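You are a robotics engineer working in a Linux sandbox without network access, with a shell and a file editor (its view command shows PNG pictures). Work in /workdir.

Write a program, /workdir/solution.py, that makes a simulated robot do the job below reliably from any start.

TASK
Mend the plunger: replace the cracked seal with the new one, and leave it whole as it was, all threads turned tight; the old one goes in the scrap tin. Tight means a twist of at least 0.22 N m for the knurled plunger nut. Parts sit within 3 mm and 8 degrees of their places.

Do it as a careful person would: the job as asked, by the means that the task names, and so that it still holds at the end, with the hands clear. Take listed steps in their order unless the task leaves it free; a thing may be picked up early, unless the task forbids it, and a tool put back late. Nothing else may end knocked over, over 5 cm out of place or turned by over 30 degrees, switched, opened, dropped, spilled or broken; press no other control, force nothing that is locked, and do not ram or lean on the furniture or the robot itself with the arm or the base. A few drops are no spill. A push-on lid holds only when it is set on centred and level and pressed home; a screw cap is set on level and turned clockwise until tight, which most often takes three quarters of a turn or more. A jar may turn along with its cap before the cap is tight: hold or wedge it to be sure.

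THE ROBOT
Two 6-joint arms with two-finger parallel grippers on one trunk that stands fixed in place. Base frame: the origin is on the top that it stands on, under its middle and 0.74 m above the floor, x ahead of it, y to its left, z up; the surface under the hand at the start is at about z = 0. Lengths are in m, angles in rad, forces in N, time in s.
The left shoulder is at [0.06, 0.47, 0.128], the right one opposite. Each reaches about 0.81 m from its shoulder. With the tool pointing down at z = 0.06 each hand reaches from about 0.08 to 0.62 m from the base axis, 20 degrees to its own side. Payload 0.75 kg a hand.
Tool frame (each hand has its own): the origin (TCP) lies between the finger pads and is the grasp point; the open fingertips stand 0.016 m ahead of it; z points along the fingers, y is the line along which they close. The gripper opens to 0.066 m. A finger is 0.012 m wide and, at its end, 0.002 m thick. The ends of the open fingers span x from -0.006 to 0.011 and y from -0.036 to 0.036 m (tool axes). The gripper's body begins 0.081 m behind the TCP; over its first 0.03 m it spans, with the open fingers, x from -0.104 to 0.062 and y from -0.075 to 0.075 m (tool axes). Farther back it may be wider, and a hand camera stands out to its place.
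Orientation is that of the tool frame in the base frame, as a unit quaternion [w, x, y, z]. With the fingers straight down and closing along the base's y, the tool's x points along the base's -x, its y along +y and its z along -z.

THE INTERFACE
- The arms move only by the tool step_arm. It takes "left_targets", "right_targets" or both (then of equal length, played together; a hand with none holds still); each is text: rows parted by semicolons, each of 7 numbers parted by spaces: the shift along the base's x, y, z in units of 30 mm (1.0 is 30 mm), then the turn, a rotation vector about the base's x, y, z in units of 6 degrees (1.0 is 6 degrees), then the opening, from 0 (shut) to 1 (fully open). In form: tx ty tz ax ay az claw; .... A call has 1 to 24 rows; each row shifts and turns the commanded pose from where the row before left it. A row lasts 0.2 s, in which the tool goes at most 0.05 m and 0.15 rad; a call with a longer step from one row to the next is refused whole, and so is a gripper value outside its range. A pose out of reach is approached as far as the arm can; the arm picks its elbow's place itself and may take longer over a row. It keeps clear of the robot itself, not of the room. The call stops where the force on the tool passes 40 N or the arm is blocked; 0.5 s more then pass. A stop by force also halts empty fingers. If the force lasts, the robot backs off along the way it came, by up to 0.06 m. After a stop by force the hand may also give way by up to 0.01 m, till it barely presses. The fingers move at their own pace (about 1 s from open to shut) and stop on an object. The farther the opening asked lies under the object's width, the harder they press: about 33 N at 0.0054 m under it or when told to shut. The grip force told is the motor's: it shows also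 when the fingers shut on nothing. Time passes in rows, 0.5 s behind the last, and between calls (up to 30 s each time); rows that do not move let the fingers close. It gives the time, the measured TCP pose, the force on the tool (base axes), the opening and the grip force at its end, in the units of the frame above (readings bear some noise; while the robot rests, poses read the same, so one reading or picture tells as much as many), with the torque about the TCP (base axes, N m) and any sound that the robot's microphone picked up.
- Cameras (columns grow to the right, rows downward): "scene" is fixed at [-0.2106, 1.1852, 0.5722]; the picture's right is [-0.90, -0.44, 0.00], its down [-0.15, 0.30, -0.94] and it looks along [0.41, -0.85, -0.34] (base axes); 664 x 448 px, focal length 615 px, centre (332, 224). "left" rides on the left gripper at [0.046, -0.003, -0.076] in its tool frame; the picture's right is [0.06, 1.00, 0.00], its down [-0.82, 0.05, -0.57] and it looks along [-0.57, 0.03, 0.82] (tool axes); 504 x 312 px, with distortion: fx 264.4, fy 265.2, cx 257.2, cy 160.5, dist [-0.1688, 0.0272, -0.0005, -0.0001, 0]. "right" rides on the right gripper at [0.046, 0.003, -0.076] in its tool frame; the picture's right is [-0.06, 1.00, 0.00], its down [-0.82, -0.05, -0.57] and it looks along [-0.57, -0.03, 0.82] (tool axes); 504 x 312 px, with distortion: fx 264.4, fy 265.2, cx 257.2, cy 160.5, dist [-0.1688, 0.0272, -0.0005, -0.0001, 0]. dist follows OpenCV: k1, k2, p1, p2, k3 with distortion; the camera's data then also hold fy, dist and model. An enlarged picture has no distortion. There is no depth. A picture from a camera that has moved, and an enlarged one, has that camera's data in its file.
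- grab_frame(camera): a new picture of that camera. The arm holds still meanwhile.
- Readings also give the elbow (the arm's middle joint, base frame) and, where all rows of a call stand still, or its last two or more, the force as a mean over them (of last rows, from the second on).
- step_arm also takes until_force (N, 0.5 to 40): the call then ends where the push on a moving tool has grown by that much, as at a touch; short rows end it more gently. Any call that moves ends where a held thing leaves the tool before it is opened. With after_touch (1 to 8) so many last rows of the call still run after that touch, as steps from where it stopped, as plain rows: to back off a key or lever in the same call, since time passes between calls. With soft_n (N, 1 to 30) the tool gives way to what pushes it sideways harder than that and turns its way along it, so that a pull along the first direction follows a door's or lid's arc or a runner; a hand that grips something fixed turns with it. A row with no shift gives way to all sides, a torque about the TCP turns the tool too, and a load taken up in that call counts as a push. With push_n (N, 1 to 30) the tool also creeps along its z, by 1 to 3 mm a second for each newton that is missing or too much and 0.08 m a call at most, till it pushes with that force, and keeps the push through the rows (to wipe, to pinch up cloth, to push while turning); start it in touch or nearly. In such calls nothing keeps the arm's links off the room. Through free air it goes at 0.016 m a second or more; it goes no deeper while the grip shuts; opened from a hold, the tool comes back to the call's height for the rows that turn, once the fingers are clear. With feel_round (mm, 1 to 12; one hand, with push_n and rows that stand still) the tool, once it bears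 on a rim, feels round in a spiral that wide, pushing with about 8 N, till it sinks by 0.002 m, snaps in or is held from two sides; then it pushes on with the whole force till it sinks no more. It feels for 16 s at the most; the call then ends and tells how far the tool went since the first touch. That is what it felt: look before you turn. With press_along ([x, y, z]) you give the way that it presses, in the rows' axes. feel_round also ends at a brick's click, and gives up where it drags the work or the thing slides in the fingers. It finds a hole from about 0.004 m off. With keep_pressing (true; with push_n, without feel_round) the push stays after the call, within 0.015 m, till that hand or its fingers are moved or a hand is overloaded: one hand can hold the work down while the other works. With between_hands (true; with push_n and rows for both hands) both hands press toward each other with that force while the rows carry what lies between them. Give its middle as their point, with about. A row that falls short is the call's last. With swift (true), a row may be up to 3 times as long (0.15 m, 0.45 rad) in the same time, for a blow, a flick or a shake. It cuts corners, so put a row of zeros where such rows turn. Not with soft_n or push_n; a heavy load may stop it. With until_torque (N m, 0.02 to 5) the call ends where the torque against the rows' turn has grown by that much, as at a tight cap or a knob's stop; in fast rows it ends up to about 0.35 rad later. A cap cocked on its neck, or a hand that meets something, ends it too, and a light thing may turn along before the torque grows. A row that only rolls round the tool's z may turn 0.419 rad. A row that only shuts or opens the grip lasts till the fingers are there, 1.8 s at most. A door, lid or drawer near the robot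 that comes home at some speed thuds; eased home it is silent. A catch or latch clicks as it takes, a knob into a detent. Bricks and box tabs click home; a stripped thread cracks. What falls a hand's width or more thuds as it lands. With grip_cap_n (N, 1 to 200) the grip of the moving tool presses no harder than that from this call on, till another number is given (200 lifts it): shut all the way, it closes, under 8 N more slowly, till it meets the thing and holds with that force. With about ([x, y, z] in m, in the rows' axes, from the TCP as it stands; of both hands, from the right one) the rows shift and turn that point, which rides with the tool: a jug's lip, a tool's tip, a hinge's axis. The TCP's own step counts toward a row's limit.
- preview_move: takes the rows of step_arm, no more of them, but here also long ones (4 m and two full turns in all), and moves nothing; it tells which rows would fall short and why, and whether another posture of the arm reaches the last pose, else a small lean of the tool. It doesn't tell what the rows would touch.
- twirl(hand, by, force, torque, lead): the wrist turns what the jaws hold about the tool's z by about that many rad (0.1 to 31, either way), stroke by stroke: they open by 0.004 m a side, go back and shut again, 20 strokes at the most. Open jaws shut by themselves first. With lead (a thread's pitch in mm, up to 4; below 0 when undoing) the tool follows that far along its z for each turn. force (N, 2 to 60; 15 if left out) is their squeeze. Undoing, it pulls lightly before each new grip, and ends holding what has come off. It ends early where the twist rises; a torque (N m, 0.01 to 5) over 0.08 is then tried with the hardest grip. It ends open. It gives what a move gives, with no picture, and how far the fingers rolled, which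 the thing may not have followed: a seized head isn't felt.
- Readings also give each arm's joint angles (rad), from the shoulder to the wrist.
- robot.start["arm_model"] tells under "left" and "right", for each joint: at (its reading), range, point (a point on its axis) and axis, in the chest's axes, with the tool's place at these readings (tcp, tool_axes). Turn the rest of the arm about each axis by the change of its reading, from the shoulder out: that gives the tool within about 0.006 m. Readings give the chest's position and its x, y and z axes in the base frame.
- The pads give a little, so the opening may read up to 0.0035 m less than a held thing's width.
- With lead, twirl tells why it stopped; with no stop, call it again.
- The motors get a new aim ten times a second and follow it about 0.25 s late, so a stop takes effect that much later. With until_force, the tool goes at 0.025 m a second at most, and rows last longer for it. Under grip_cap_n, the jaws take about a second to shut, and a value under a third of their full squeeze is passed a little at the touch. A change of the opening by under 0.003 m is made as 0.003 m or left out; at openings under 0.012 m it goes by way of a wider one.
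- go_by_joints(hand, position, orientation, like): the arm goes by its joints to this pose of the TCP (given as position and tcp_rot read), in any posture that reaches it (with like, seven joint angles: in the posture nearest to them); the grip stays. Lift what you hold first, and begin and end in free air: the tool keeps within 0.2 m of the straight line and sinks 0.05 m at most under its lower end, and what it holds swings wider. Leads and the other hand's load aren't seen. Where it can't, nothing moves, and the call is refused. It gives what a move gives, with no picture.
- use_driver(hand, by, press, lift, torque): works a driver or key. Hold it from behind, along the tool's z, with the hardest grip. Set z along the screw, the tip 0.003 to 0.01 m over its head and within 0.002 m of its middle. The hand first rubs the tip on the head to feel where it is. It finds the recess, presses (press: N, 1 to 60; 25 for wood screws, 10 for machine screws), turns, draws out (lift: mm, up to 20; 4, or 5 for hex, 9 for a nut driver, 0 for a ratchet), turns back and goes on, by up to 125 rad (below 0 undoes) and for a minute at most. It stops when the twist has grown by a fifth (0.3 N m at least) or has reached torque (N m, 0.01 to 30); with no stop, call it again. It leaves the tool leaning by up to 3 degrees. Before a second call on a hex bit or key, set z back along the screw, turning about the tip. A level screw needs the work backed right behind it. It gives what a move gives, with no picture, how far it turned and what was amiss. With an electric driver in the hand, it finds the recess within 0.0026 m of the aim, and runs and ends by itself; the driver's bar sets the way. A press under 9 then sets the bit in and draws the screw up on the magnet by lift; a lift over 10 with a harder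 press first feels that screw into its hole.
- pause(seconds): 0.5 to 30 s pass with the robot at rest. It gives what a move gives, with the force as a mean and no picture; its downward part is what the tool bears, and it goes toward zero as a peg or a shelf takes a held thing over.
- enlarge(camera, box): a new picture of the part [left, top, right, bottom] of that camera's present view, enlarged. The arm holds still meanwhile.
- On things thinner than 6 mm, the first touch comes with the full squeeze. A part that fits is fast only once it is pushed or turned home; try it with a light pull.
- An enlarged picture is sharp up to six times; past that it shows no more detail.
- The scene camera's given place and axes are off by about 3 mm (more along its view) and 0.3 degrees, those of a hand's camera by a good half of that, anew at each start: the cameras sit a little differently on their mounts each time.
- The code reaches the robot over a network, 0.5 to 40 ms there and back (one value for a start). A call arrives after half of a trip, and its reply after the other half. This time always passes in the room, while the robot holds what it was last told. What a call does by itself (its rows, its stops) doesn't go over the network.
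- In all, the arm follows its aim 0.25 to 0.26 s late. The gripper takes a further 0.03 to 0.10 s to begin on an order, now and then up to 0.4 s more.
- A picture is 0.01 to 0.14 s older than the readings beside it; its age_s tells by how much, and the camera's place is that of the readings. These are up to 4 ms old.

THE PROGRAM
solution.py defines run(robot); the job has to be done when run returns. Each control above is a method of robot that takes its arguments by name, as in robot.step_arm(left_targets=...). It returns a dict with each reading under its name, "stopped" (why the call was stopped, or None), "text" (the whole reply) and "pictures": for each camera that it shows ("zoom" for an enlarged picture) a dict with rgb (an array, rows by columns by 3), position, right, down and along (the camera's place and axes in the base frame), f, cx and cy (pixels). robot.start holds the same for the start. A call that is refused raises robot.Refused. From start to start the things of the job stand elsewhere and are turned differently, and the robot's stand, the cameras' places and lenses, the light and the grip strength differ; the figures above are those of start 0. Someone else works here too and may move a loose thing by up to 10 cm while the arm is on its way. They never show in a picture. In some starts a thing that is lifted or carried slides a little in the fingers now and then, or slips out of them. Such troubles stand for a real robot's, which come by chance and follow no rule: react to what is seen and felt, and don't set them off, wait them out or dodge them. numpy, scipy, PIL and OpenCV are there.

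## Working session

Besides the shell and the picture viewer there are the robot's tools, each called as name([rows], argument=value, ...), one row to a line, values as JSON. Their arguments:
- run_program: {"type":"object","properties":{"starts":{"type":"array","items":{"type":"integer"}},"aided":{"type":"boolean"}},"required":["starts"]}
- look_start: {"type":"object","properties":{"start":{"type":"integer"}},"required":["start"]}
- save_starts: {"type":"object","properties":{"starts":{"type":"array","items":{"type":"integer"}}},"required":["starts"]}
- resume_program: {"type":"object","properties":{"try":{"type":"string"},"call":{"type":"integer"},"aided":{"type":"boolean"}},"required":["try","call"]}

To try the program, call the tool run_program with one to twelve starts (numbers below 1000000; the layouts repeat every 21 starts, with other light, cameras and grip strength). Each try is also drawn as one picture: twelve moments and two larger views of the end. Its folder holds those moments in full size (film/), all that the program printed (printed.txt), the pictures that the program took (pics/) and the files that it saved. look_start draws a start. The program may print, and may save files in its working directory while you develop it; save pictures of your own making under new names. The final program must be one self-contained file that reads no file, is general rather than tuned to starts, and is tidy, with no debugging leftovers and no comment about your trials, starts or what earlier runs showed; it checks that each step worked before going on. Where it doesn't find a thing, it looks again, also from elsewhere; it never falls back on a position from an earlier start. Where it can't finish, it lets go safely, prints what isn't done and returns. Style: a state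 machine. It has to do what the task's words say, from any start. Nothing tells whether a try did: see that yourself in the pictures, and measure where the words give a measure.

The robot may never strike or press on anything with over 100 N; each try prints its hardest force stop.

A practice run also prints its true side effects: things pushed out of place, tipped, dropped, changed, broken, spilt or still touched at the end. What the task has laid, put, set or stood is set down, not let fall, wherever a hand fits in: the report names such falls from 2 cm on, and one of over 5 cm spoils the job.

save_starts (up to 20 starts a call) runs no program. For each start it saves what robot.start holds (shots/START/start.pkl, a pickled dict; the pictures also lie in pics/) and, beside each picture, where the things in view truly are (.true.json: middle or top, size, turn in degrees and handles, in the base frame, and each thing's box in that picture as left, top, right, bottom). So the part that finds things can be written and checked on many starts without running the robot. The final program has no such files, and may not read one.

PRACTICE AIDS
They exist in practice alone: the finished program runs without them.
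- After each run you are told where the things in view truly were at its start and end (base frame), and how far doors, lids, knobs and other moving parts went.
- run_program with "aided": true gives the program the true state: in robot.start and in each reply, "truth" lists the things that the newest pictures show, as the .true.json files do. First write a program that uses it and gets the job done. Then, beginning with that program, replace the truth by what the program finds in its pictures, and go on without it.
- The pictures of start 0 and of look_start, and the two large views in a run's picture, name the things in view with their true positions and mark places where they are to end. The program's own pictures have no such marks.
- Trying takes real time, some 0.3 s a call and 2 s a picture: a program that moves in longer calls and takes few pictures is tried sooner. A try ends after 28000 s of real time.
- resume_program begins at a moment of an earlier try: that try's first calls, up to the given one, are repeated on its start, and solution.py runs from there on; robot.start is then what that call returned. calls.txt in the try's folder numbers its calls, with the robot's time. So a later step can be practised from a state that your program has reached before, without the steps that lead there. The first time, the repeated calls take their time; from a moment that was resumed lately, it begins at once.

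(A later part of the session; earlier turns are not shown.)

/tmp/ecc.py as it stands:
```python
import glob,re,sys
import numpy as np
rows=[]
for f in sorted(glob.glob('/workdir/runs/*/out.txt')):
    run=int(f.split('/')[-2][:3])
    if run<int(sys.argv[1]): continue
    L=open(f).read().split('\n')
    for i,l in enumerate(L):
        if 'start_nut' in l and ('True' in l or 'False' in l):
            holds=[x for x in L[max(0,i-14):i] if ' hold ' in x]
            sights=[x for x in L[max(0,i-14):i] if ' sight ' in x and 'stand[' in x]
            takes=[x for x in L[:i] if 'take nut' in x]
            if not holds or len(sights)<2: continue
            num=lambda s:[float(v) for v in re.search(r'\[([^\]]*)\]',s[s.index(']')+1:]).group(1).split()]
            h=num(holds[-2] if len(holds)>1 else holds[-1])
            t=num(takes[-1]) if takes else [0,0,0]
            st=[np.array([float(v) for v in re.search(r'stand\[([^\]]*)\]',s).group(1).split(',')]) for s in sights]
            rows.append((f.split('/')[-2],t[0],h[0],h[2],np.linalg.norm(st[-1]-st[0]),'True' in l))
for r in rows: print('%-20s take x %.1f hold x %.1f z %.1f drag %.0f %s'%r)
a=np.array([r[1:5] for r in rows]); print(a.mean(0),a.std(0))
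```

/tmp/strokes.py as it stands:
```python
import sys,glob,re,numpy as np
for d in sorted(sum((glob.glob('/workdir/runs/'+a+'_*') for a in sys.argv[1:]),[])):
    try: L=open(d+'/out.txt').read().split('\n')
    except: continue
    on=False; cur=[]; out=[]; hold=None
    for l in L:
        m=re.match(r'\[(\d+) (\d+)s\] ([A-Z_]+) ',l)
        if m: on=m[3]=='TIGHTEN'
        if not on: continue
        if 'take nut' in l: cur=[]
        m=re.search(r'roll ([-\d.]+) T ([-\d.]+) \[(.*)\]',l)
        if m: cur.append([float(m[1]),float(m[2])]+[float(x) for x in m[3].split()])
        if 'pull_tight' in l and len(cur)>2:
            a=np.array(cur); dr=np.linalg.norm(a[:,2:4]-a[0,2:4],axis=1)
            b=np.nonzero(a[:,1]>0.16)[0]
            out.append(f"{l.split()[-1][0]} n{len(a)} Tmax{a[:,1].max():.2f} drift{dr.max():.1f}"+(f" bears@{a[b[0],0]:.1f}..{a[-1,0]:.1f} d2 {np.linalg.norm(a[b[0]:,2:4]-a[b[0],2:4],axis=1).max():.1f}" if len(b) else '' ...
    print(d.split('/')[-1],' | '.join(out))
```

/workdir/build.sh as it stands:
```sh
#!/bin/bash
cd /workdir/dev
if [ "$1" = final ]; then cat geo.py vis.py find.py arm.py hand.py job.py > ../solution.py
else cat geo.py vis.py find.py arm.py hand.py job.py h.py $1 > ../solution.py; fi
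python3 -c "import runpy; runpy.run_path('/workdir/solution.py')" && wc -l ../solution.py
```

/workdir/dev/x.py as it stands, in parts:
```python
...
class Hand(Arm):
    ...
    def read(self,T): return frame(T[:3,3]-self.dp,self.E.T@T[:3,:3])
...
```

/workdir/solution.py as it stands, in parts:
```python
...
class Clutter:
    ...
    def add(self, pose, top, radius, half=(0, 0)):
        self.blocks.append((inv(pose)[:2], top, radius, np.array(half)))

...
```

run_program(starts=[625713,4,5,11,9,13,18,278115,781334,403899,43404,39], aided=true)

```text
start 625713: the program ran to its end; ended at 492 s after 435 calls; force stops 0; side effects: none; picture: runs/060_start625713/film.png
truly, at the start (base frame, m): plunger stand middle [0.394, 0.06, 0.065], turned -102.0 degrees; seal middle [0.384, 0.421, 0.017], turned 71.0 degrees; brass spacer middle [0.394, 0.06, 0.073], turned -102.0 degrees; seal middle [0.394, 0.06, 0.094], turned -102.0 degrees; brass follower middle [0.394, 0.06, 0.102], turned -102.0 degrees; knurled plunger nut middle [0.394, 0.06, 0.123], turned -102.0 degrees; cracked seal middle [0.394, 0.06, 0.064], turned -102.0 degrees; scrap tin top [0.329, -0.133, 0.004], turned -69.0 degrees; scrap tin middle [0.329, -0.133, 0.018], turned -69.0 degrees; plunger parts board middle [0.328, 0.341, 0.008], turned -91.0 degrees; plunger leaflet middle [0.621, 0.075, 0.133], turned -90.0 degrees
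truly, at the end (base frame, m): plunger stand middle [0.394, 0.06, 0.065], turned -102.0 degrees; seal middle [0.394, 0.061, 0.064], turned 87.0 degrees; brass spacer middle [0.394, 0.06, 0.073], turned -116.0 degrees; seal middle [0.394, 0.061, 0.094], turned -117.0 degrees; brass follower middle [0.394, 0.06, 0.102], turned -103.0 degrees; knurled plunger nut middle [0.394, 0.06, 0.123], turned -58.0 degrees; cracked seal middle [0.328, -0.134, 0.012], turned -76.0 degrees; scrap tin top [0.329, -0.133, 0.004], turned -69.0 degrees; plunger parts board middle [0.328, 0.341, 0.008], turned -91.0 degrees; brown shorts middle [0.311, -0.532, 0.032], its own corners (two of the hem, then the upper outer ends) [[0.268, -0.493, 0.001], [0.288, -0.6, 0.001], [0.316, -0.611, 0.023], [0.225, -0.5, 0.001]], the middle of its top edge [0.324, -0.612, 0.051], 21% lying open; scrap tin middle [0.329, -0.133, 0.018], turned -69.0 degrees
Done: the new seal is in, the nut is tight and the cracked seal lies in the tin.
cpu 32 looks 69

start 4: the program ran to its end; ended at 615 s after 520 calls; force stops 0; side effects: none; picture: runs/060_start4/film.png
truly, at the start (base frame, m): plunger stand middle [0.397, 0.109, 0.065], turned -98.0 degrees; seal middle [0.394, 0.371, 0.017], turned 90.0 degrees; brass spacer middle [0.397, 0.109, 0.073], turned -98.0 degrees; seal middle [0.397, 0.109, 0.094], turned -98.0 degrees; brass follower middle [0.397, 0.109, 0.102], turned -98.0 degrees; knurled plunger nut middle [0.397, 0.109, 0.123], turned -98.0 degrees; cracked seal middle [0.397, 0.109, 0.064], turned -98.0 degrees; scrap tin top [0.341, -0.084, 0.004], turned -71.0 degrees; scrap tin middle [0.341, -0.084, 0.018], turned -71.0 degrees; plunger parts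 board middle [0.325, 0.382, 0.008], turned -93.0 degrees; plunger leaflet middle [0.61, 0.114, 0.133], turned -91.0 degrees
truly, at the end (base frame, m): plunger stand middle [0.397, 0.11, 0.065], turned -98.0 degrees; seal middle [0.396, 0.11, 0.064], turned 104.0 degrees; brass spacer middle [0.397, 0.109, 0.073], turned -109.0 degrees; seal middle [0.396, 0.109, 0.094], turned -126.0 degrees; brass follower middle [0.396, 0.109, 0.102], turned -115.0 degrees; knurled plunger nut middle [0.397, 0.11, 0.123], turned 172.0 degrees; cracked seal middle [0.341, -0.083, 0.012], turned -81.0 degrees; scrap tin top [0.341, -0.084, 0.004], turned -71.0 degrees; plunger parts board middle [0.325, 0.382, 0.008], turned -93.0 degrees; brown shorts middle [0.311, -0.482, 0.032], its own corners (two of the hem, then the upper outer ends) [[0.268, -0.443, 0.001], [0.288, -0.55, 0.001], [0.316, -0.561, 0.023], [0.225, -0.45, 0.001]], the middle of its top edge [0.324, -0.562, 0.051], 21% lying open; scrap tin middle [0.341, -0.084, 0.018], turned -71.0 degrees
Setback in thread_on: stopped in row 9 (left hand): the held thing left the tool; the commanded pose is now the measured one
Setback in thread_on: the nut is upside down
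Done: the new seal is in, the nut is tight and the cracked seal lies in the tin.
cpu 49 looks 91

start 5: the program ran to its end; ended at 491 s after 417 calls; force stops 0; side effects: none; picture: runs/060_start5/film.png
truly, at the start (base frame, m): plunger stand middle [0.363, 0.096, 0.065], turned -91.0 degrees; seal middle [0.361, 0.354, 0.017], turned 66.0 degrees; brass spacer middle [0.363, 0.096, 0.073], turned -91.0 degrees; seal middle [0.363, 0.096, 0.094], turned -91.0 degrees; brass follower middle [0.363, 0.096, 0.102], turned -91.0 degrees; knurled plunger nut middle [0.363, 0.096, 0.123], turned -91.0 degrees; cracked seal middle [0.363, 0.096, 0.064], turned -91.0 degrees; scrap tin top [0.424, -0.073, 0.004], turned -80.0 degrees; scrap tin middle [0.424, -0.073, 0.018], turned -80.0 degrees; plunger parts board middle [0.329, 0.398, 0.008], turned -90.0 degrees; plunger leaflet middle [0.619, 0.146, 0.133], turned -91.0 degrees
truly, at the end (base frame, m): plunger stand middle [0.363, 0.096, 0.065], turned -91.0 degrees; seal middle [0.363, 0.096, 0.064], turned 83.0 degrees; brass spacer middle [0.363, 0.096, 0.073], turned -109.0 degrees; seal middle [0.363, 0.096, 0.094], turned -109.0 degrees; brass follower middle [0.363, 0.096, 0.102], turned -95.0 degrees; knurled plunger nut middle [0.363, 0.096, 0.123], turned -41.0 degrees; cracked seal middle [0.426, -0.074, 0.012], turned -56.0 degrees; scrap tin top [0.424, -0.073, 0.004], turned -80.0 degrees; plunger parts board middle [0.329, 0.398, 0.008], turned -90.0 degrees; brown shorts middle [0.311, -0.482, 0.032], its own corners (two of the hem, then the upper outer ends) [[0.268, -0.443, 0.001], [0.288, -0.55, 0.001], [0.316, -0.561, 0.023], [0.225, -0.45, 0.001]],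 the middle of its top edge [0.324, -0.562, 0.051], 21% lying open; scrap tin middle [0.424, -0.073, 0.018], turned -80.0 degrees; plunger leaflet middle [0.619, 0.146, 0.133], turned -91.0 degrees
Done: the new seal is in, the nut is tight and the cracked seal lies in the tin.
cpu 34 looks 68

start 11: the program ran to its end; ended at 524 s after 447 calls; force stops 0; side effects: none; picture: runs/060_start11/film.png
truly, at the start (base frame, m): plunger stand middle [0.389, 0.151, 0.065], turned -128.0 degrees; seal middle [0.337, 0.481, 0.017], turned -147.0 degrees; brass spacer middle [0.389, 0.151, 0.073], turned -128.0 degrees; seal middle [0.389, 0.151, 0.094], turned -128.0 degrees; brass follower middle [0.389, 0.151, 0.102], turned -128.0 degrees; knurled plunger nut middle [0.389, 0.151, 0.123], turned -128.0 degrees; cracked seal middle [0.389, 0.151, 0.064], turned -128.0 degrees; scrap tin top [0.384, -0.037, 0.004], turned -95.0 degrees; scrap tin middle [0.384, -0.037, 0.018], turned -95.0 degrees; plunger parts board middle [0.333, 0.44, 0.008], turned -90.0 degrees; plunger leaflet middle [0.619, 0.168, 0.133], turned -90.0 degrees
truly, at the end (base frame, m): plunger stand middle [0.389, 0.151, 0.065], turned -128.0 degrees; seal middle [0.389, 0.151, 0.064], turned -120.0 degrees; brass spacer middle [0.39, 0.151, 0.073], turned -158.0 degrees; seal middle [0.389, 0.15, 0.094], turned -118.0 degrees; brass follower middle [0.389, 0.151, 0.102], turned -146.0 degrees; knurled plunger nut middle [0.389, 0.151, 0.123], turned 78.0 degrees; cracked seal middle [0.383, -0.035, 0.012], turned -102.0 degrees; scrap tin top [0.384, -0.037, 0.004], turned -95.0 degrees; plunger parts board middle [0.333, 0.44, 0.008], turned -90.0 degrees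; brown shorts middle [0.311, -0.432, 0.032], its own corners (two of the hem, then the upper outer ends) [[0.268, -0.393, 0.001], [0.288, -0.5, 0.001], [0.316, -0.511, 0.023], [0.225, -0.4, 0.001]], the middle of its top edge [0.324, -0.512, 0.051], 21% lying open; scrap tin middle [0.384, -0.037, 0.018], turned -95.0 degrees; plunger leaflet middle [0.619, 0.168, 0.133], turned -90.0 degrees
Setback in undo_nut: the nut does not show on the rod
Done: the new seal is in, the nut is tight and the cracked seal lies in the tin.
cpu 34 looks 71

start 9: the program ran to its end; ended at 651 s after 551 calls; force stops 0; side effects: none; picture: runs/060_start9/film.png
truly, at the start (base frame, m): plunger stand middle [0.407, 0.142, 0.065], turned -100.0 degrees; seal middle [0.432, 0.482, 0.017], turned 159.0 degrees; brass spacer middle [0.407, 0.142, 0.073], turned -100.0 degrees; seal middle [0.407, 0.142, 0.094], turned -100.0 degrees; brass follower middle [0.407, 0.142, 0.102], turned -100.0 degrees; knurled plunger nut middle [0.407, 0.142, 0.123], turned -100.0 degrees; cracked seal middle [0.407, 0.142, 0.064], turned -100.0 degrees; scrap tin top [0.364, -0.084, 0.004], turned -85.0 degrees; scrap tin middle [0.364, -0.084, 0.018], turned -85.0 degrees; plunger parts board middle [0.33, 0.436, 0.008], turned -92.0 degrees; plunger leaflet middle [0.613, 0.12, 0.133], turned -90.0 degrees
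truly, at the end (base frame, m): plunger stand middle [0.406, 0.141, 0.065], turned -101.0 degrees; seal middle [0.406, 0.141, 0.064], turned 180.0 degrees; brass spacer middle [0.406, 0.141, 0.073], turned -149.0 degrees; seal middle [0.406, 0.141, 0.094], turned -100.0 degrees; brass follower middle [0.406, 0.141, 0.102], turned -88.0 degrees; knurled plunger nut middle [0.406, 0.141, 0.123], turned 177.0 degrees; cracked seal middle [0.363, -0.086, 0.012], turned -78.0 degrees; scrap tin top [0.364, -0.084, 0.004], turned -85.0 degrees; plunger parts board middle [0.33, 0.436, 0.008], turned -92.0 degrees; brown shorts middle [0.311, -0.482, 0.032], its own corners (two of the hem, then the upper outer ends) [[0.268, -0.443, 0.001], [0.288, -0.55, 0.001], [0.316, -0.561, 0.023], [0.225, -0.45, 0.001]], the middle of its top edge [0.324, -0.562, 0.051], 21% lying open; scrap tin middle [0.364, -0.084, 0.018], turned -85.0 degrees
Setback in thread_on: stopped in row 6 (left hand): the held thing left the tool; the commanded pose is now the measured one
Setback in thread_on: stopped in row 4 (left hand): the held thing left the tool; the commanded pose is now the measured one
Done: the new seal is in, the nut is tight and the cracked seal lies in the tin.
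cpu 67 looks 101

start 13: the program ran to its end; ended at 549 s after 482 calls; force stops 0; side effects: none; picture: runs/060_start13/film.png
truly, at the start (base frame, m): plunger stand middle [0.38, 0.04, 0.065], turned -76.0 degrees; seal middle [0.31, 0.233, 0.017], turned 32.0 degrees; brass spacer middle [0.38, 0.04, 0.073], turned -76.0 degrees; seal middle [0.38, 0.04, 0.094], turned -76.0 degrees; brass follower middle [0.38, 0.04, 0.102], turned -76.0 degrees; knurled plunger nut middle [0.38, 0.04, 0.123], turned -76.0 degrees; cracked seal middle [0.38, 0.04, 0.064], turned -76.0 degrees; scrap tin top [0.398, -0.151, 0.004], turned -95.0 degrees; scrap tin middle [0.398, -0.151, 0.018], turned -95.0 degrees; plunger parts board middle [0.333, 0.34, 0.008], turned -90.0 degrees; plunger leaflet middle [0.612, 0.082, 0.133], turned -90.0 degrees
truly, at the end (base frame, m): plunger stand middle [0.38, 0.045, 0.065], turned -74.0 degrees; seal middle [0.38, 0.045, 0.064], turned 54.0 degrees; brass spacer middle [0.38, 0.045, 0.073], turned -97.0 degrees; seal middle [0.38, 0.045, 0.094], turned -91.0 degrees; brass follower middle [0.38, 0.045, 0.102], turned -75.0 degrees; knurled plunger nut middle [0.38, 0.045, 0.123], turned 75.0 degrees; cracked seal middle [0.397, -0.15, 0.012], turned -57.0 degrees; scrap tin top [0.398, -0.151, 0.004], turned -95.0 degrees; plunger parts board middle [0.333, 0.34, 0.008], turned -90.0 degrees; brown shorts middle [0.311, -0.532, 0.032], its own corners (two of the hem, then the upper outer ends) [[0.268, -0.493, 0.001], [0.288, -0.6, 0.001], [0.316, -0.611, 0.023], [0.225, -0.5, 0.001]], the middle of its top edge [0.324, -0.612, 0.051], 21% lying open; scrap tin middle [0.398, -0.151, 0.018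], turned -95.0 degrees; filter bowl middle [0.321, 0.435, -0.162], turned -90.0 degrees
Done: the new seal is in, the nut is tight and the cracked seal lies in the tin.
cpu 43 looks 74

start 18: the program ran to its end; ended at 548 s after 475 calls; force stops 0; side effects: none; picture: runs/060_start18/film.png
truly, at the start (base frame, m): plunger stand middle [0.394, 0.06, 0.065], turned -102.0 degrees; seal middle [0.384, 0.421, 0.017], turned 71.0 degrees; brass spacer middle [0.394, 0.06, 0.073], turned -102.0 degrees; seal middle [0.394, 0.06, 0.094], turned -102.0 degrees; brass follower middle [0.394, 0.06, 0.102], turned -102.0 degrees; knurled plunger nut middle [0.394, 0.06, 0.123], turned -102.0 degrees; cracked seal middle [0.394, 0.06, 0.064], turned -102.0 degrees; scrap tin top [0.329, -0.133, 0.004], turned -69.0 degrees; scrap tin middle [0.329, -0.133, 0.018], turned -69.0 degrees; plunger parts board middle [0.328, 0.341, 0.008], turned -91.0 degrees; plunger leaflet middle [0.621, 0.075, 0.133], turned -90.0 degrees
truly, at the end (base frame, m): plunger stand middle [0.394, 0.06, 0.065], turned -103.0 degrees; seal middle [0.394, 0.06, 0.064], turned 88.0 degrees; brass spacer middle [0.394, 0.06, 0.073], turned -116.0 degrees; seal middle [0.394, 0.06, 0.094], turned -118.0 degrees; brass follower middle [0.394, 0.06, 0.102], turned -101.0 degrees; knurled plunger nut middle [0.394, 0.06, 0.123], turned 77.0 degrees; cracked seal middle [0.329, -0.135, 0.012], turned -176.0 degrees; scrap tin top [0.329, -0.133, 0.004], turned -69.0 degrees; plunger parts board middle [0.328, 0.341, 0.008], turned -91.0 degrees; brown shorts middle [0.311, -0.532, 0.032], its own corners (two of the hem, then the upper outer ends) [[0.268,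 -0.493, 0.001], [0.288, -0.6, 0.001], [0.316, -0.611, 0.023], [0.225, -0.5, 0.001]], the middle of its top edge [0.324, -0.612, 0.051], 21% lying open; scrap tin middle [0.329, -0.133, 0.018], turned -69.0 degrees
Done: the new seal is in, the nut is tight and the cracked seal lies in the tin.
cpu 40 looks 73

start 278115: the program ran to its end; ended at 471 s after 407 calls; force stops 0; side effects: none; picture: runs/060_start278115/film.png
truly, at the start (base frame, m): plunger stand middle [0.381, 0.123, 0.065], turned -97.0 degrees; seal middle [0.367, 0.441, 0.017], turned -112.0 degrees; brass spacer middle [0.381, 0.123, 0.073], turned -97.0 degrees; seal middle [0.381, 0.123, 0.094], turned -97.0 degrees; brass follower middle [0.381, 0.123, 0.102], turned -97.0 degrees; knurled plunger nut middle [0.381, 0.123, 0.123], turned -97.0 degrees; cracked seal middle [0.381, 0.123, 0.064], turned -97.0 degrees; scrap tin top [0.353, -0.104, 0.004], turned -84.0 degrees; scrap tin middle [0.353, -0.104, 0.018], turned -84.0 degrees; plunger parts board middle [0.333, 0.39, 0.008], turned -90.0 degrees; plunger leaflet middle [0.617, 0.125, 0.133], turned -89.0 degrees
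truly, at the end (base frame, m): plunger stand middle [0.381, 0.123, 0.065], turned -97.0 degrees; seal middle [0.381, 0.122, 0.064], turned -95.0 degrees; brass spacer middle [0.381, 0.123, 0.073], turned -126.0 degrees; seal middle [0.381, 0.123, 0.094], turned -98.0 degrees; brass follower middle [0.382, 0.123, 0.102], turned -113.0 degrees; knurled plunger nut middle [0.381, 0.123, 0.123], turned -69.0 degrees; cracked seal middle [0.353, -0.104, 0.012], turned -69.0 degrees; scrap tin top [0.353, -0.104, 0.004], turned -84.0 degrees; plunger parts board middle [0.333, 0.39, 0.008], turned -90.0 degrees; brown shorts middle [0.311, -0.482, 0.032], its own corners (two of the hem, then the upper outer ends) [[0.268, -0.443, 0.001], [0.288, -0.55, 0.001], [0.316, -0.561, 0.023], [0.225, -0.45, 0.001]], the middle of its top edge [0.325, -0.562, 0.051], 21% lying open; scrap tin middle [0.353, -0.104, 0.018], turned -84.0 degrees
Done: the new seal is in, the nut is tight and the cracked seal lies in the tin.
cpu 34 looks 69

start 781334: the program ran to its end; ended at 488 s after 418 calls; force stops 0; side effects: none; picture: runs/060_start781334/film.png
truly, at the start (base frame, m): plunger stand middle [0.387, 0.137, 0.065], turned -89.0 degrees; seal middle [0.327, 0.451, 0.017], turned -153.0 degrees; brass spacer middle [0.387, 0.137, 0.073], turned -89.0 degrees; seal middle [0.387, 0.137, 0.094], turned -89.0 degrees; brass follower middle [0.387, 0.137, 0.102], turned -89.0 degrees; knurled plunger nut middle [0.387, 0.137, 0.123], turned -89.0 degrees; cracked seal middle [0.387, 0.137, 0.064], turned -89.0 degrees; scrap tin top [0.359, -0.07, 0.004], turned -111.0 degrees; scrap tin middle [0.359, -0.07, 0.018], turned -111.0 degrees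; plunger parts board middle [0.33, 0.394, 0.008], turned -90.0 degrees; plunger leaflet middle [0.613, 0.124, 0.133], turned -91.0 degrees
truly, at the end (base frame, m): plunger stand middle [0.387, 0.137, 0.065], turned -89.0 degrees; seal middle [0.388, 0.138, 0.064], turned -137.0 degrees; brass spacer middle [0.388, 0.138, 0.073], turned -121.0 degrees; seal middle [0.387, 0.138, 0.094], turned -91.0 degrees; brass follower middle [0.387, 0.138, 0.102], turned -106.0 degrees; knurled plunger nut middle [0.387, 0.137, 0.123], turned -44.0 degrees; cracked seal middle [0.358, -0.069, 0.012], turned -59.0 degrees; scrap tin top [0.359, -0.07, 0.004], turned -111.0 degrees; plunger parts board middle [0.33, 0.394, 0.008], turned -90.0 degrees; brown shorts middle [0.311, -0.482, 0.032], its own corners (two of the hem, then the upper outer ends) [[0.268, -0.443, 0.001], [0.288, -0.55, 0.001], [0.316, -0.561, 0.023], [0.225, -0.45, 0.001]], the middle of its top edge [0.325, -0.562, 0.051], 21% lying open; scrap tin middle [0.359, -0.07, 0.018], turned -111.0 degrees
Done: the new seal is in, the nut is tight and the cracked seal lies in the tin.
cpu 34 looks 69

start 403899: the program ran to its end; ended at 492 s after 412 calls; force stops 0; side effects: none; picture: runs/060_start403899/film.png
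truly, at the start (base frame, m): plunger stand middle [0.428, 0.156, 0.065], turned -92.0 degrees; seal middle [0.386, 0.415, 0.017], turned -111.0 degrees; brass spacer middle [0.428, 0.156, 0.073], turned -92.0 degrees; seal middle [0.428, 0.156, 0.094], turned -92.0 degrees; brass follower middle [0.428, 0.156, 0.102], turned -92.0 degrees; knurled plunger nut middle [0.428, 0.156, 0.123], turned -92.0 degrees; cracked seal middle [0.428, 0.156, 0.064], turned -92.0 degrees; scrap tin top [0.361, -0.076, 0.004], turned -115.0 degrees; scrap tin middle [0.361, -0.076, 0.018], turned -115.0 degrees; plunger parts board middle [0.329, 0.399, 0.008], turned -93.0 degrees; plunger leaflet middle [0.613, 0.12, 0.133], turned -90.0 degrees
truly, at the end (base frame, m): plunger stand middle [0.428, 0.156, 0.065], turned -92.0 degrees; seal middle [0.427, 0.155, 0.064], turned -82.0 degrees; brass spacer middle [0.428, 0.156, 0.073], turned -123.0 degrees; seal middle [0.428, 0.156, 0.094], turned -97.0 degrees; brass follower middle [0.428, 0.156, 0.102], turned -113.0 degrees; knurled plunger nut middle [0.428, 0.156, 0.123], turned 93.0 degrees; cracked seal middle [0.358, -0.076, 0.012], turned -72.0 degrees; scrap tin top [0.361, -0.076, 0.004], turned -115.0 degrees; plunger parts board middle [0.329, 0.399, 0.008], turned -93.0 degrees; brown shorts middle [0.311, -0.482, 0.032], its own corners (two of the hem, then the upper outer ends) [[0.268, -0.443, 0.001], [0.288, -0.55, 0.001], [0.316, -0.561, 0.023], [0.225, -0.45, 0.001]], the middle of its top edge [0.325, -0.562, 0.051], 21% lying open; scrap tin middle [0.361, -0.076, 0.018], turned -115.0 degrees
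Done: the new seal is in, the nut is tight and the cracked seal lies in the tin.
cpu 33 looks 69

start 43404: the program ran to its end; ended at 541 s after 473 calls; force stops 1, the hardest at 40 N; side effects: none; picture: runs/060_start43404/film.png
truly, at the start (base frame, m): plunger stand middle [0.394, 0.061, 0.065], turned -102.0 degrees; seal middle [0.383, 0.421, 0.017], turned 71.0 degrees; brass spacer middle [0.394, 0.061, 0.073], turned -102.0 degrees; seal middle [0.394, 0.061, 0.094], turned -102.0 degrees; brass follower middle [0.394, 0.061, 0.102], turned -102.0 degrees; knurled plunger nut middle [0.394, 0.061, 0.123], turned -102.0 degrees; cracked seal middle [0.394, 0.061, 0.064], turned -102.0 degrees; scrap tin top [0.329, -0.133, 0.004], turned -69.0 degrees; scrap tin middle [0.329, -0.133, 0.018], turned -69.0 degrees; plunger parts board middle [0.328, 0.341, 0.008], turned -91.0 degrees; plunger leaflet middle [0.621, 0.075, 0.133], turned -90.0 degrees
truly, at the end (base frame, m): plunger stand middle [0.39, 0.059, 0.065], turned -105.0 degrees; seal middle [0.391, 0.059, 0.064], turned 86.0 degrees; seal middle [0.391, 0.059, 0.094], turned -123.0 degrees; brass follower middle [0.391, 0.059, 0.102], turned -109.0 degrees; knurled plunger nut middle [0.39, 0.059, 0.123], turned -45.0 degrees; cracked seal middle [0.33, -0.135, 0.012], turned -74.0 degrees; scrap tin top [0.329, -0.133, 0.004], turned -69.0 degrees; plunger parts board middle [0.328, 0.341, 0.008], turned -91.0 degrees; brown shorts middle [0.311, -0.532, 0.032], its own corners (two of the hem, then the upper outer ends) [[0.268, -0.493, 0.001], [0.288, -0.6, 0.001], [0.316, -0.611, 0.023], [0.225, -0.5, 0.001]], the middle of its top edge [0.325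, -0.612, 0.051], 21% lying open; scrap tin middle [0.329, -0.133, 0.018], turned -69.0 degrees
Setback in tighten: something is in the way of the fingers
Done: the new seal is in, the nut is tight and the cracked seal lies in the tin.
cpu 34 looks 74

start 39: the program ran to its end; ended at 542 s after 497 calls; force stops 0; side effects: none; picture: runs/060_start39/film.png
truly, at the start (base frame, m): plunger stand middle [0.394, 0.06, 0.065], turned -102.0 degrees; seal middle [0.384, 0.421, 0.017], turned 71.0 degrees; brass spacer middle [0.394, 0.06, 0.073], turned -102.0 degrees; seal middle [0.394, 0.06, 0.094], turned -102.0 degrees; brass follower middle [0.394, 0.06, 0.102], turned -102.0 degrees; knurled plunger nut middle [0.394, 0.06, 0.123], turned -102.0 degrees; cracked seal middle [0.394, 0.06, 0.064], turned -102.0 degrees; scrap tin top [0.329, -0.133, 0.004], turned -69.0 degrees; scrap tin middle [0.329, -0.133, 0.018], turned -69.0 degrees; plunger parts board middle [0.328, 0.341, 0.008], turned -91.0 degrees; plunger leaflet middle [0.621, 0.075, 0.133], turned -90.0 degrees
truly, at the end (base frame, m): plunger stand middle [0.394, 0.06, 0.065], turned -102.0 degrees; seal middle [0.394, 0.061, 0.064], turned 87.0 degrees; brass spacer middle [0.394, 0.06, 0.073], turned -116.0 degrees; seal middle [0.394, 0.061, 0.094], turned -119.0 degrees; brass follower middle [0.394, 0.06, 0.102], turned -102.0 degrees; knurled plunger nut middle [0.394, 0.06, 0.123], turned -57.0 degrees; cracked seal middle [0.331, -0.137, 0.012], turned -81.0 degrees; scrap tin top [0.329, -0.133, 0.004], turned -69.0 degrees; plunger parts board middle [0.328, 0.341, 0.008], turned -91.0 degrees; brown shorts middle [0.311, -0.532, 0.032], its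 own corners (two of the hem, then the upper outer ends) [[0.268, -0.493, 0.001], [0.288, -0.6, 0.001], [0.316, -0.611, 0.023], [0.225, -0.5, 0.001]], the middle of its top edge [0.324, -0.612, 0.051], 21% lying open; scrap tin middle [0.329, -0.133, 0.018], turned -69.0 degrees
Done: the new seal is in, the nut is tight and the cracked seal lies in the tin.
cpu 34 looks 70
```

```bash
cd /workdir && cp keep/sol_058_final.py solution.py && python3 /tmp/ecc.py 60; python3 /tmp/strokes.py 060; grep -n -B22 -A10 "SETBACK" runs/060_start43404/out.txt | cut -c1-230; echo ------; grep -n -B14 -A10 "SETBACK" runs/060_start11/out.txt | cut -c1-230
```

```text
060_start11          take x 1.8 hold x 2.2 z 17.4 drag 0 True
060_start13          take x 1.6 hold x 2.1 z 17.1 drag 5 True
060_start18          take x 0.0 hold x -0.3 z 17.6 drag 0 True
060_start278115      take x 0.4 hold x 0.8 z 17.6 drag 0 True
060_start39          take x 1.8 hold x 1.5 z 17.8 drag 0 True
060_start4           take x -0.7 hold x -0.0 z 18.6 drag 0 True
060_start403899      take x 1.6 hold x 2.3 z 21.8 drag 0 True
060_start43404       take x 1.9 hold x 2.0 z 18.6 drag 2 True
060_start5           take x -1.8 hold x -1.4 z 17.4 drag 0 True
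060_start625713      take x 0.6 hold x 0.6 z 17.3 drag 0 True
060_start781334      take x 1.6 hold x 2.1 z 18.9 drag 0 True
060_start9           take x 2.1 hold x 2.9 z 16.7 drag 0 False
060_start9           take x 0.9 hold x 1.0 z 19.9 drag 0 True
[ 0.90769231  1.21538462 18.20769231  0.55662061] [1.1275989  1.19153821 1.33270202 1.41345881]
060_start11 F n20 Tmax0.13 drift1.4 | T n33 Tmax0.47 drift2.5 bears@-1.5..-1.8 d2 0.5
060_start13 F n25 Tmax0.11 drift0.9 | T n31 Tmax0.48 drift0.7 bears@-1.5..-1.7 d2 0.5
060_start18 F n28 Tmax0.10 drift2.8 | T n30 Tmax0.49 drift1.6 bears@-1.5..-1.7 d2 0.1
060_start278115 F n21 Tmax0.15 drift3.9 | T n29 Tmax0.50 drift0.1 bears@-1.5..-1.7 d2 0.2
060_start39 F n32 Tmax0.10 drift1.2 | T n32 Tmax0.51 drift1.2 bears@-1.7..-1.9 d2 0.6
060_start4 F n23 Tmax0.08 drift0.4 | T n30 Tmax0.55 drift1.7 bears@-1.5..-1.7 d2 0.2
060_start403899 F n20 Tmax0.12 drift1.3 | T n30 Tmax0.50 drift3.3 bears@-1.5..-1.7 d2 0.2
060_start43404 F n12 Tmax0.11 drift0.8 | F n32 Tmax0.10 drift0.6 | T n20 Tmax0.55 drift1.1 bears@0.8..0.4 d2 1.3
060_start5 F n27 Tmax0.11 drift1.5 | T n31 Tmax0.49 drift1.5 bears@-1.5..-1.7 d2 0.1
060_start625713 F n23 Tmax0.10 drift3.0 | T n33 Tmax0.50 drift0.9 bears@-1.5..-1.9 d2 1.4
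060_start781334 F n28 Tmax0.10 drift2.9 | T n30 Tmax0.49 drift1.2 bears@-1.5..-1.8 d2 0.7
060_start9 F n23 Tmax0.12 drift0.6 | T n30 Tmax0.50 drift1.2 bears@-1.5..-1.7 d2 0.0
166-[280 333s]    settle [ 0.3  0.2 -7.4] -> [ 0.1 -0.5  0.1] 1
167-[281 334s]    take nut [ 1.9  0.  18. ] p-0 0.0331 33.2
168-[283 335s]    hold True [ 1.6  0.3 17.9] p-0.5 s0.93/174 gap 0.0331
169-[283 335s] THREAD_ON nut
170-[285 338s]    hold True [ 1.8  0.3 17.6] p-0.8 s0.88/174 gap 0.0331
171-[285 338s]    sight True s0.82/377 [393.8  61. ] rise -0.6 [0.2 0.3 0. ] foot [ -1.6   0.  143.7]  stand[394, 61, 65] er nut[393, 61, 152]
172-[292 344s]    settle [-1.2  2.   1.1] -> [0.3 0.3 0.2] 6
173-[293 344s]    hold True [ 1.9  0.2 17.6] p-0.9 s0.86/174 gap 0.0331
174-[293 344s]    sight True s0.85/365 [393.6  60.4] rise -0.3 [0.2 0.3 0. ] foot [ -0.1   0.2 134.1]  stand[394, 61, 65] er nut[394, 61, 142]
175-[294 346s]    roll 2.79 T -0.03 [394.   60.9 148.3]
176-[295 346s]    hold True [ 2.   0.2 18.6] p-1.3 s0.90/174 gap 0.0331
177-[295 346s]    sight True s0.76/355 [392.8  60.2] rise -0.3 [-0.2  0.3  0. ] foot [  1.1  -1.3 129.5]  stand[394, 61, 65] er nut[395, 60, 137]
178-[296 347s]    settle [-1.   1.   2.6] -> [-0.4  0.2  0.7] 1
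179-[298 351s]   !! ['stopped in row 11 (left hand): the force on the tool passed its limit at 40 N (the readings are from after the stop); the commanded pose is now the measured one']
180-[298 351s]    roll 0.26 T -0.04 [393.7  57.1 145.1]
181-[300 352s]    hold True [ 4.2  0.2 18.6] p-2.9 s0.86/174 gap 0.0323
182-[300 352s]    sight True s0.84/328 [391.4  59.4] rise -0.0 [-0.   0.3  0. ] foot [ -0.3  -0.1 126.5]  stand[392, 60, 65] er nut[392, 60, 134]
183-[300 352s]    start_nut True [ -0.3  -0.1 126.5]
184-[300 352s]    release nut [391.2  59.2 126.4] t1/-6 lead [-3.5 -5.9 10.3 -2.1 -2.  -6. ]
185-[301 354s] TIGHTEN nut
186-[304 357s]    sight True s0.81/400 [390.9  59.2] rise -0.1 [-0.4  0.3 -0. ]  stand[392, 60, 65]
187-[304 357s]    on_rod nut True [ -0.1  -0.3 126.4] s0.91/147
188:[305 358s] SETBACK Setback('something is in the way of the fingers')
189-[305 358s] RECOVER nut
190-[313 370s]    sight True s0.85/383 [391.4  59.4] rise -0.4 [0.1 0.3 0.1]  stand[392, 60, 65]
191-[313 370s]    on_rod nut True [ -0.3   0.1 126.9] s0.85/147
192-[313 370s] TIGHTEN nut
193-[315 371s]    sight True s0.85/375 [391.4  59.3] rise -0.2 [0.2 0.3 0.1]  stand[392, 60, 65]
194-[318 375s]    sight True s0.80/411 [390.7  59.1] rise -0.1 [-0.2  0.2  0. ]  stand[392, 60, 65]
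195-[318 375s]    on_rod nut True [ -0.1  -0.5 126.4] s0.90/147
196-[320 377s]    settle [0.  1.3 5.1] -> [ 0.4 -0.6  0.8] 1
197-[321 378s]    take nut [ 3.1  0.  12.9] p-1 0.0327 32.5
198-[323 383s]    roll -2.79 T 0.04 [389.   59.8 138. ]
------
4-[5 7s]    sight_tin True s0.95/125 [1.1 1. ] [381.1 -29. ] ap tin[384, -37, 18]
5-[5 7s]    find_tin [381.1 -29. ] ap tin[384, -37, 18]
6-[5 7s] SEARCH new seal
7-[7 12s]    candidates new seal ['[333.7 483.9   0.6]'] seal[337, 481, 17] seal[389, 151, 94] d seal[389, 151, 64]
8-[8 12s]    identify new seal True [333.7 483.9   0.6] [332.9 483.2   4. ] t0/-94 m0.95
9-[10 19s]    locate new seal True [336.7 480.9   5.3] t0/-21 m0.78 seal[337, 481, 17] seal[389, 151, 94] d seal[389, 151, 64]
10-[10 19s] UNDO_NUT new seal
11-[12 24s]    sight True s0.91/434 [387.4 150.8] rise -2.2 [-2.5  0.6 -0.2]  stand[389, 151, 65]
12-[15 28s]    sight True s0.70/386 [385.8 150.2] rise -0.1 [-2.1  0.9 -0.2]  stand[389, 151, 65]
13-[15 28s]    on_rod nut True [  0.6  -0.1 114.5] s0.68/125
14-[19 31s]    settle [-1.7  1.   0.2] -> [-0.7  0.6 -0.8] 3
15-[20 32s]    take nut [-0.5  0.  14.4] p0 0.0322 32.8
16-[21 36s]    roll 2.79 T -0.03 [387.2 150.7 130. ]
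17-[24 40s]    sight False s0.60/353 [385.8 150.2] rise -0.1 [-2.1  0.9 -0.2]  stand[389, 151, 65]
18:[24 40s] SETBACK Setback('the nut does not show on the rod')
19-[24 40s] RECOVER nut
20-[32 53s]    sight True s0.84/381 [387.4 150.6] rise -2.0 [-2.6  0.5 -0.2]  stand[389, 151, 65]
21-[32 53s]    on_rod nut True [ -0.2   0.2 117.4] s0.79/147
22-[32 53s] UNDO_NUT nut
23-[34 54s]    sight True s0.83/381 [387.6 150.8] rise -2.2 [-2.5  0.5 -0.2]  stand[389, 151, 65]
24-[37 57s]    sight True s0.80/389 [387.8 149.1] rise -2.0 [-2.2  0.5 -0.2]  stand[389, 151, 65]
25-[37 57s]    on_rod nut True [  0.3  -0.1 117.5] s0.80/147
26-[39 59s]    settle [-2.4 -0.5 -1. ] -> [0.5 0.4 1.1] 1
27-[40 60s]    take nut [ 2.2  0.  11. ] p-1 0.0329 33.0
28-[41 63s]    roll 2.79 T -0.02 [387.1 150.9 129.7]
```

```bash
cd /workdir && grep -E "^\[(29[2-9]|30[0-9]) " runs/060_start43404/moves.txt | cut -c1-230; echo; grep -n -B8 -A3 "SETBACK" runs/060_start4/out.txt | cut -c1-200; echo -----; grep -n -B8 -A3 "SETBACK" runs/060_start9/out.txt | cut -c1-200; echo; grep -c SETBACK runs/05[34]_start[49]/out.txt; grep -B12 "start_nut" runs/060_start13/out.txt | cut -c1-200
```

```text
[292 344s] follow l rows 1 [394.3  59.3 152. ] q[0.89, 0.65, 0.0, 0.86, 0.0, 1.63, 0.0] F[-8.6  9.9 -2.3] gap 33.1 T[-0.13, -0.27, 0.02] trim[  3.2  -7.1  12.3   2.1 -10.8  -3.6]
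[294 346s] roll l rows 8 [394.   60.9 148.6] q[0.88, 0.65, 0.0, 0.86, 0.0, 1.63, 2.79] F[-14.5  18.6  -7.8] gap 33.1 T[-0.26, -0.11, -0.03] trim[  3.2  -7.1  12.3   2.1 -10.8  -3.6]
[296 347s] follow l rows 1 [392.9  61.6 150.3] q[0.88, 0.64, 0.0, 0.87, 0.0, 1.63, 2.8] F[ 16.1 -20.4   2. ] gap 33.1 T[0.03, -0.05, 0.04] trim[  3.2  -7.1  12.3   2.1 -10.8  -3.6]
[297 348s] follow l rows 2 [392.4  62.6 147.2] q[0.89, 0.64, 0.0, 0.88, -0.0, 1.63, 2.79] F[ 5.4 -7.7  8.3] gap 33.1 T[0.14, 0.24, 0.0] trim[ 3.2 -7.1 12.3  2.1 -4.3 -4.6]
[298 351s] roll l rows 19 [393.7  57.1 145.4] q[0.89, 0.65, 0.0, 0.87, -0.0, 1.61, 0.26] F[-12.2  14.6  -8.4] gap 32.3 T[-0.32, 0.0, -0.04] trim[ 3.2 -7.1 12.3  2.1 -4.3 -4.6]
[299 352s] follow l rows 3 [393.5  57.4 145.6] q[0.89, 0.61, 0.0, 0.94, -0.0, 1.55, 0.27] F[ 21.  -25.1   3.3] gap 32.3 T[0.36, 0.25, -0.08] trim[ 3.2 -7.1 12.3  2.1 -4.3 -4.6]
[301 354s] grip l rows 1 [393.5  58.1 148.4] q[0.89, 0.61, 0.0, 0.94, -0.0, 1.55, 0.27] F[ 11.5 -16.9   1. ] gap 43.3 T[0.03, -0.08, 0.03] trim[ 3.2 -7.1 12.3  2.1 -4.3 -4.6]
[302 355s] grip l rows 1 [393.4  58.3 150.3] q[0.89, 0.6, 0.0, 0.94, -0.0, 1.55, 0.27] F[ 12.4 -15.3   2. ] gap 50.3 T[0.25, 0.17, 0.02] trim[ 3.2 -7.1 12.3  2.1 -4.3 -4.6]
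[303 357s] roll l rows 7 [391.7  60.6 168.5] q[0.9, 0.61, 0.0, 0.87, -0.02, 1.62, 2.81] F[-9.8 12.3 -4.3] gap 50.3 T[0.09, -0.02, -0.01] trim[ 3.2 -7.1 12.3  2.1 -4.3 -4.6]
[305 358s] follow l rows 2 [390.5  59.4 154.4] q[0.9, 0.66, 0.0, 0.82, -0.0, 1.67, 2.82] F[-2.7  3.2  2.6] gap 50.3 T[0.29, 0.09, 0.03] trim[ 3.2 -7.1 12.3  2.1 -4.3 -4.6]
[307 360s] grip l rows 1 [390.8  59.1 153.5] q[0.89, 0.66, 0.0, 0.82, -0.0, 1.67, 2.82] F[-0.2 -1.   4.3] gap 65.9 T[0.12, 0.15, 0.0] trim[ -3.6 -28.9  60.   13.2 -60.  -14.1]
[308 361s] follow l rows 2 [392.   57.2 189.8] q[0.89, 0.71, 0.0, 0.61, -0.0, 1.83, 2.82] F[-17.4  23.4 -10.4] gap 65.9 T[-0.14, -0.23, 0.0] trim[ -3.6 -28.9  60.   13.2 -60.  -14.1]
[309 363s] roll l rows 7 [393.6  54.7 170.8] q[0.89, 0.69, 0.0, 0.72, 0.02, 1.73, 0.02] F[ 19.1 -23.7   7.4] gap 65.9 T[0.24, 0.14, 0.02] trim[ -3.6 -28.9  60.   13.2 -60.  -14.1]

155-[249 303s]    on_rod follower True [-0.1 -0.  91.1] s0.86/114
156-[249 303s] FETCH nut
157-[252 307s]    locate nut True [216.7 149.    0. ] t0/-57 m0.89 er nut[217, 153, 8]
158-[255 310s]    settle [-0.8  1.5 -3.8] -> [-0.1 -0.5  1.1] 2
159-[256 311s]    take nut [ 0.7  0.  18. ] p0 0.0332 32.9
160-[258 312s]    hold True [ 0.9  0.1 18.4] p-0.3 s0.94/175 gap 0.0332
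161-[258 312s] THREAD_ON nut
162-[259 315s]   !! ['stopped in row 9 (left hand): the held thing left the tool; the commanded pose is now the measured one']
163:[259 315s] SETBACK Setback('stopped in row 9 (left hand): the held thing left the tool; the commanded pose is now the measured one')
164-[259 315s] RECOVER nut
165-[267 326s]    sight True s0.84/381 [395.8 104.4] rise 0.4 [4.  1.  0.1]  stand[397, 110, 65]
166-[267 326s]    on_rod nut False [-25.8  -3.8   0. ] s0.65/160
--
182-[285 348s]    roll 2.79 T -0.04 [395.9 107.2 151.3]
183-[286 348s]    hold True [ 0.4  0.  16.6] p-0.3 s0.96/171 gap 0.0324
184-[286 348s]    sight True s0.86/370 [396.5 105. ] rise -0.0 [3.7 1.1 0.1] foot [ -0.2   2.3 135. ]  stand[397, 110, 65] er nut[396, 111, 143]t179/-149.0
185-[293 353s]    settle [ 0.3 -2.3 -3. ] -> [0.4 0.2 0.3] 7
186-[295 358s]    roll -2.79 T -0.06 [397.7 105.6 137.3]
187-[297 359s]    hold True [ 0.5  0.1 19.3] p-4.8 s0.89/174 gap 0.0321
188-[297 359s]    sight True s0.82/301 [396.6 105.3] rise 0.2 [3.7 1.  0.1] foot [  1.2  -0.  116.4]  stand[397, 110, 65] er nut[397, 109, 124]t176/-104.0
189-[299 364s]    roll 2.79 T 0.0 [396.7 104.8 141.3]
190:[299 364s] SETBACK Setback('the nut is upside down')
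191-[299 364s] RECOVER nut
192-[302 368s]    roll 0.01 T 0.03 [395.1 102.8 182.9]
193-[304 372s] PUT_ASIDE nut
-----
115-[189 246s]    on_rod new seal True [-1.1  0.6 57.6] s0.86/188
116-[189 246s] FETCH spacer
117-[191 250s]    locate spacer True [206.2 242.5   1.3] t0/-11 m0.81 spacer[205, 245, 13]
118-[193 252s]    settle [ 0.3 -0.8 -1.8] -> [ 0.3 -0.8 -1.8] 0
119-[194 254s]    take spacer [ 1.7  0.  30.9] p-0 0.0387 32.9
120-[196 255s]    hold True [ 2.2  0.3 30.5] p0.2 s0.86/155 gap 0.0387
121-[196 255s] THREAD_ON spacer
122-[197 257s]   !! ['stopped in row 6 (left hand): the held thing left the tool; the commanded pose is now the measured one']
123:[197 257s] SETBACK Setback('stopped in row 6 (left hand): the held thing left the tool; the commanded pose is now the measured one')
124-[197 257s] RECOVER spacer
125-[203 265s] SEARCH spacer
126-[205 269s]    candidates spacer ['[237.1 213.9  -2.1]'] spacer[235, 219, 21]t32/-111.0
--
193-[307 391s]    on_rod follower True [  0.5  -0.4 100. ] s0.71/132
194-[307 391s] FETCH nut
195-[310 395s]    locate nut True [214.6 175.3   1.3] t0/-76 m0.80 er nut[215, 178, 8]
196-[313 398s]    settle [ 2.5 -0.4 -1.5] -> [ 0.1 -0.6 -1. ] 1
197-[314 400s]    take nut [ 1.2  0.  20.3] p-1 0.0324 32.5
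198-[316 401s]    hold True [ 1.1  0.3 20. ] p-2.2 s0.95/174 gap 0.0322
199-[316 401s] THREAD_ON nut
200-[317 403s]   !! ['stopped in row 4 (left hand): the held thing left the tool; the commanded pose is now the measured one']
201:[317 403s] SETBACK Setback('stopped in row 4 (left hand): the held thing left the tool; the commanded pose is now the measured one')
202-[317 403s] RECOVER nut
203-[323 412s] SEARCH nut
204-[325 416s]    candidates nut ['[221.5 188.9   0.9]'] er nut[224, 188, 8]

runs/053_start4/out.txt:0
runs/053_start9/out.txt:0
runs/054_start4/out.txt:0
runs/054_start9/out.txt:2
[317 370s]    hold True [ 2.1  0.1 17. ] p-0.7 s0.97/173 gap 0.033
[317 370s]    sight True s0.87/367 [386.   42.9] rise 1.1 [ 3.8 -2.3  0.2] foot [  0.6  -2.  133.7]  stand[380, 40, 65] er nut[381, 37, 141]t1/-80.0
[324 376s]    settle [-0.5  1.9  0.2] -> [-0.4  0.  -1.1] 7
[325 376s]    hold True [ 2.1  0.1 16.9] p-0.7 s0.96/173 gap 0.033
[325 376s]    sight True s0.88/365 [386.2  42.7] rise 0.4 [ 3.8 -2.3  0.2] foot [  0.5  -0.1 134.8]  stand[380, 40, 65] er nut[380, 39, 142]t1/-80.0
[326 378s]    roll 2.79 T 0.0 [386.5  40.8 149.7]
[327 378s]    hold True [ 2.1  0.1 17.1] p-0.7 s0.96/173 gap 0.033
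[327 378s]    sight True s0.83/352 [385.5  42.5] rise 0.7 [ 3.5 -2.2  0.2] foot [  1.4  -3.9 132.7]  stand[380, 40, 65] er nut[381, 36, 140]t1/79.0
[332 382s]    settle [-1.1  3.7 -0.7] -> [-0.2  0.2 -0.5] 5
[334 391s]    roll -2.79 T 0.09 [383.1  49.6 143.7]
[336 392s]    hold True [ 4.3  0.1 17.5] p-1.7 s0.96/172 gap 0.0324
[336 392s]    sight True s0.79/332 [385.8  47.6] rise 0.3 [ 3.4 -2.1  0.2] foot [  0.4   0.2 125.6]  stand[380, 45, 65] er nut[380, 45, 133]
[336 392s]    start_nut True [  0.4   0.2 125.6]
```

```bash
cd /workdir && cp keep/job_058.py dev/job.py && ./build.sh final && cmp solution.py keep/sol_058_final.py && cmp solution.py runs/059_start119695/solution.py && echo same && diff keep/sol_055_final.py solution.py; sed -n 1,32p solution.py; grep -n -E "open\(|pickle|truth|TODO|debug|trial|print\(|#" solution.py | cut -c1-170; python3 - <<'E'
import ast,re,collections
src=open('/workdir/solution.py').read(); t=ast.parse(src)
names=set()
for n in ast.walk(t):
    if isinstance(n,(ast.FunctionDef,ast.ClassDef)): names.add(n.name)
for n in t.body:
    if isinstance(n,ast.Assign):
        for x in ast.walk(n.targets[0]):
            if isinstance(x,ast.Name): names.add(x.id)
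    if isinstance(n,(ast.Import,ast.ImportFrom)):
        for a in n.names: names.add((a.asname or a.name).split('.')[0])
c=collections.Counter(re.findall(r'\w+',src))
print('unused:',[n for n in names if c[n]<2])
E
```

```text
1796 ../solution.py
same
214a215,216
> IN_FINGERS = {NUT: Shape(rings=[(8.3, 17, 0.4, 15.6)], sides=[(17, 2, 14)],  # so near, a chamfer shows as two edges
>                          circles=[(16.4, 16), (17, 15.4), (17, 0.6), (16.4, 0), *NUT.circles[2:] / MM])}
889a892
>         shape = IN_FINGERS.get(self.load.shape, self.load.shape)
896c899
<             fit = best_fit(view, self.load.shape, poses, spread, (0.005, 0.12), pinch)
---
>             fit = best_fit(view, shape, poses, spread, (0.005, 0.12), pinch)
"""Mends the plunger: replaces its cracked seal with the new one and puts the cracked one in the scrap tin.

The left hand unscrews the nut, lifts the rings off the rod one by one and stands them on bare table.
It then threads the new seal and the kept rings back on in their order and turns the nut tight.
The right hand takes the cracked seal to the tin.

Things are found by fitting models of their edges to the hand cameras' pictures. The stand, which
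is upright on the table, also shows how far the tool's true pose lies from the arm's readings.
Job is the state machine; a step that fails raises Setback, after which it takes stock and goes on.
"""

import itertools

import cv2
import numpy as np
from scipy.ndimage import maximum_filter1d
from scipy.spatial.transform import Rotation

MM = 0.001
DEG = np.pi / 180
UP = np.array([0.0, 0.0, 1.0])
FLIP = np.diag([-1.0, 1.0, -1.0])


# ---------------------------------------------------------------- frames

def rot(vector):
    return cv2.Rodrigues(np.asarray(vector, float))[0]


def rotvec(matrix):
    return Rotation.from_matrix(matrix).as_rotvec()
25:# ---------------------------------------------------------------- frames
85:# ---------------------------------------------------------------- shapes
215:IN_FINGERS = {NUT: Shape(rings=[(8.3, 17, 0.4, 15.6)], sides=[(17, 2, 14)],  # so near, a chamfer shows as two edges
234:# ---------------------------------------------------------------- pictures
438:# ---------------------------------------------------------------- finding things on the table
612:# ---------------------------------------------------------------- one arm
802:# ---------------------------------------------------------------- one hand
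969:# ---------------------------------------------------------------- the job
978:LEFT_SIDE, MIDDLE, RIGHT_SIDE = np.array([(0.35, 0.38, 0), (0.4, 0.1, 0), (0.35, -0.1, 0)])  # where searches begin
1062:                print(f"Setback in {state.__name__}: {setback}")
1066:    # ------------------------------------------------------------ states
1276:        print("Done: the new seal is in, the nut is tight and the cracked seal lies in the tin.")
1282:        print("Not done:", ", ".join(undone))
1290:    # ------------------------------------------------------------ sharing out the work
1313:    # ------------------------------------------------------------ the plunger
1345:    # ------------------------------------------------------------ looking
1558:    # ------------------------------------------------------------ room on the table
1668:    # ------------------------------------------------------------ handling
unused: []
```

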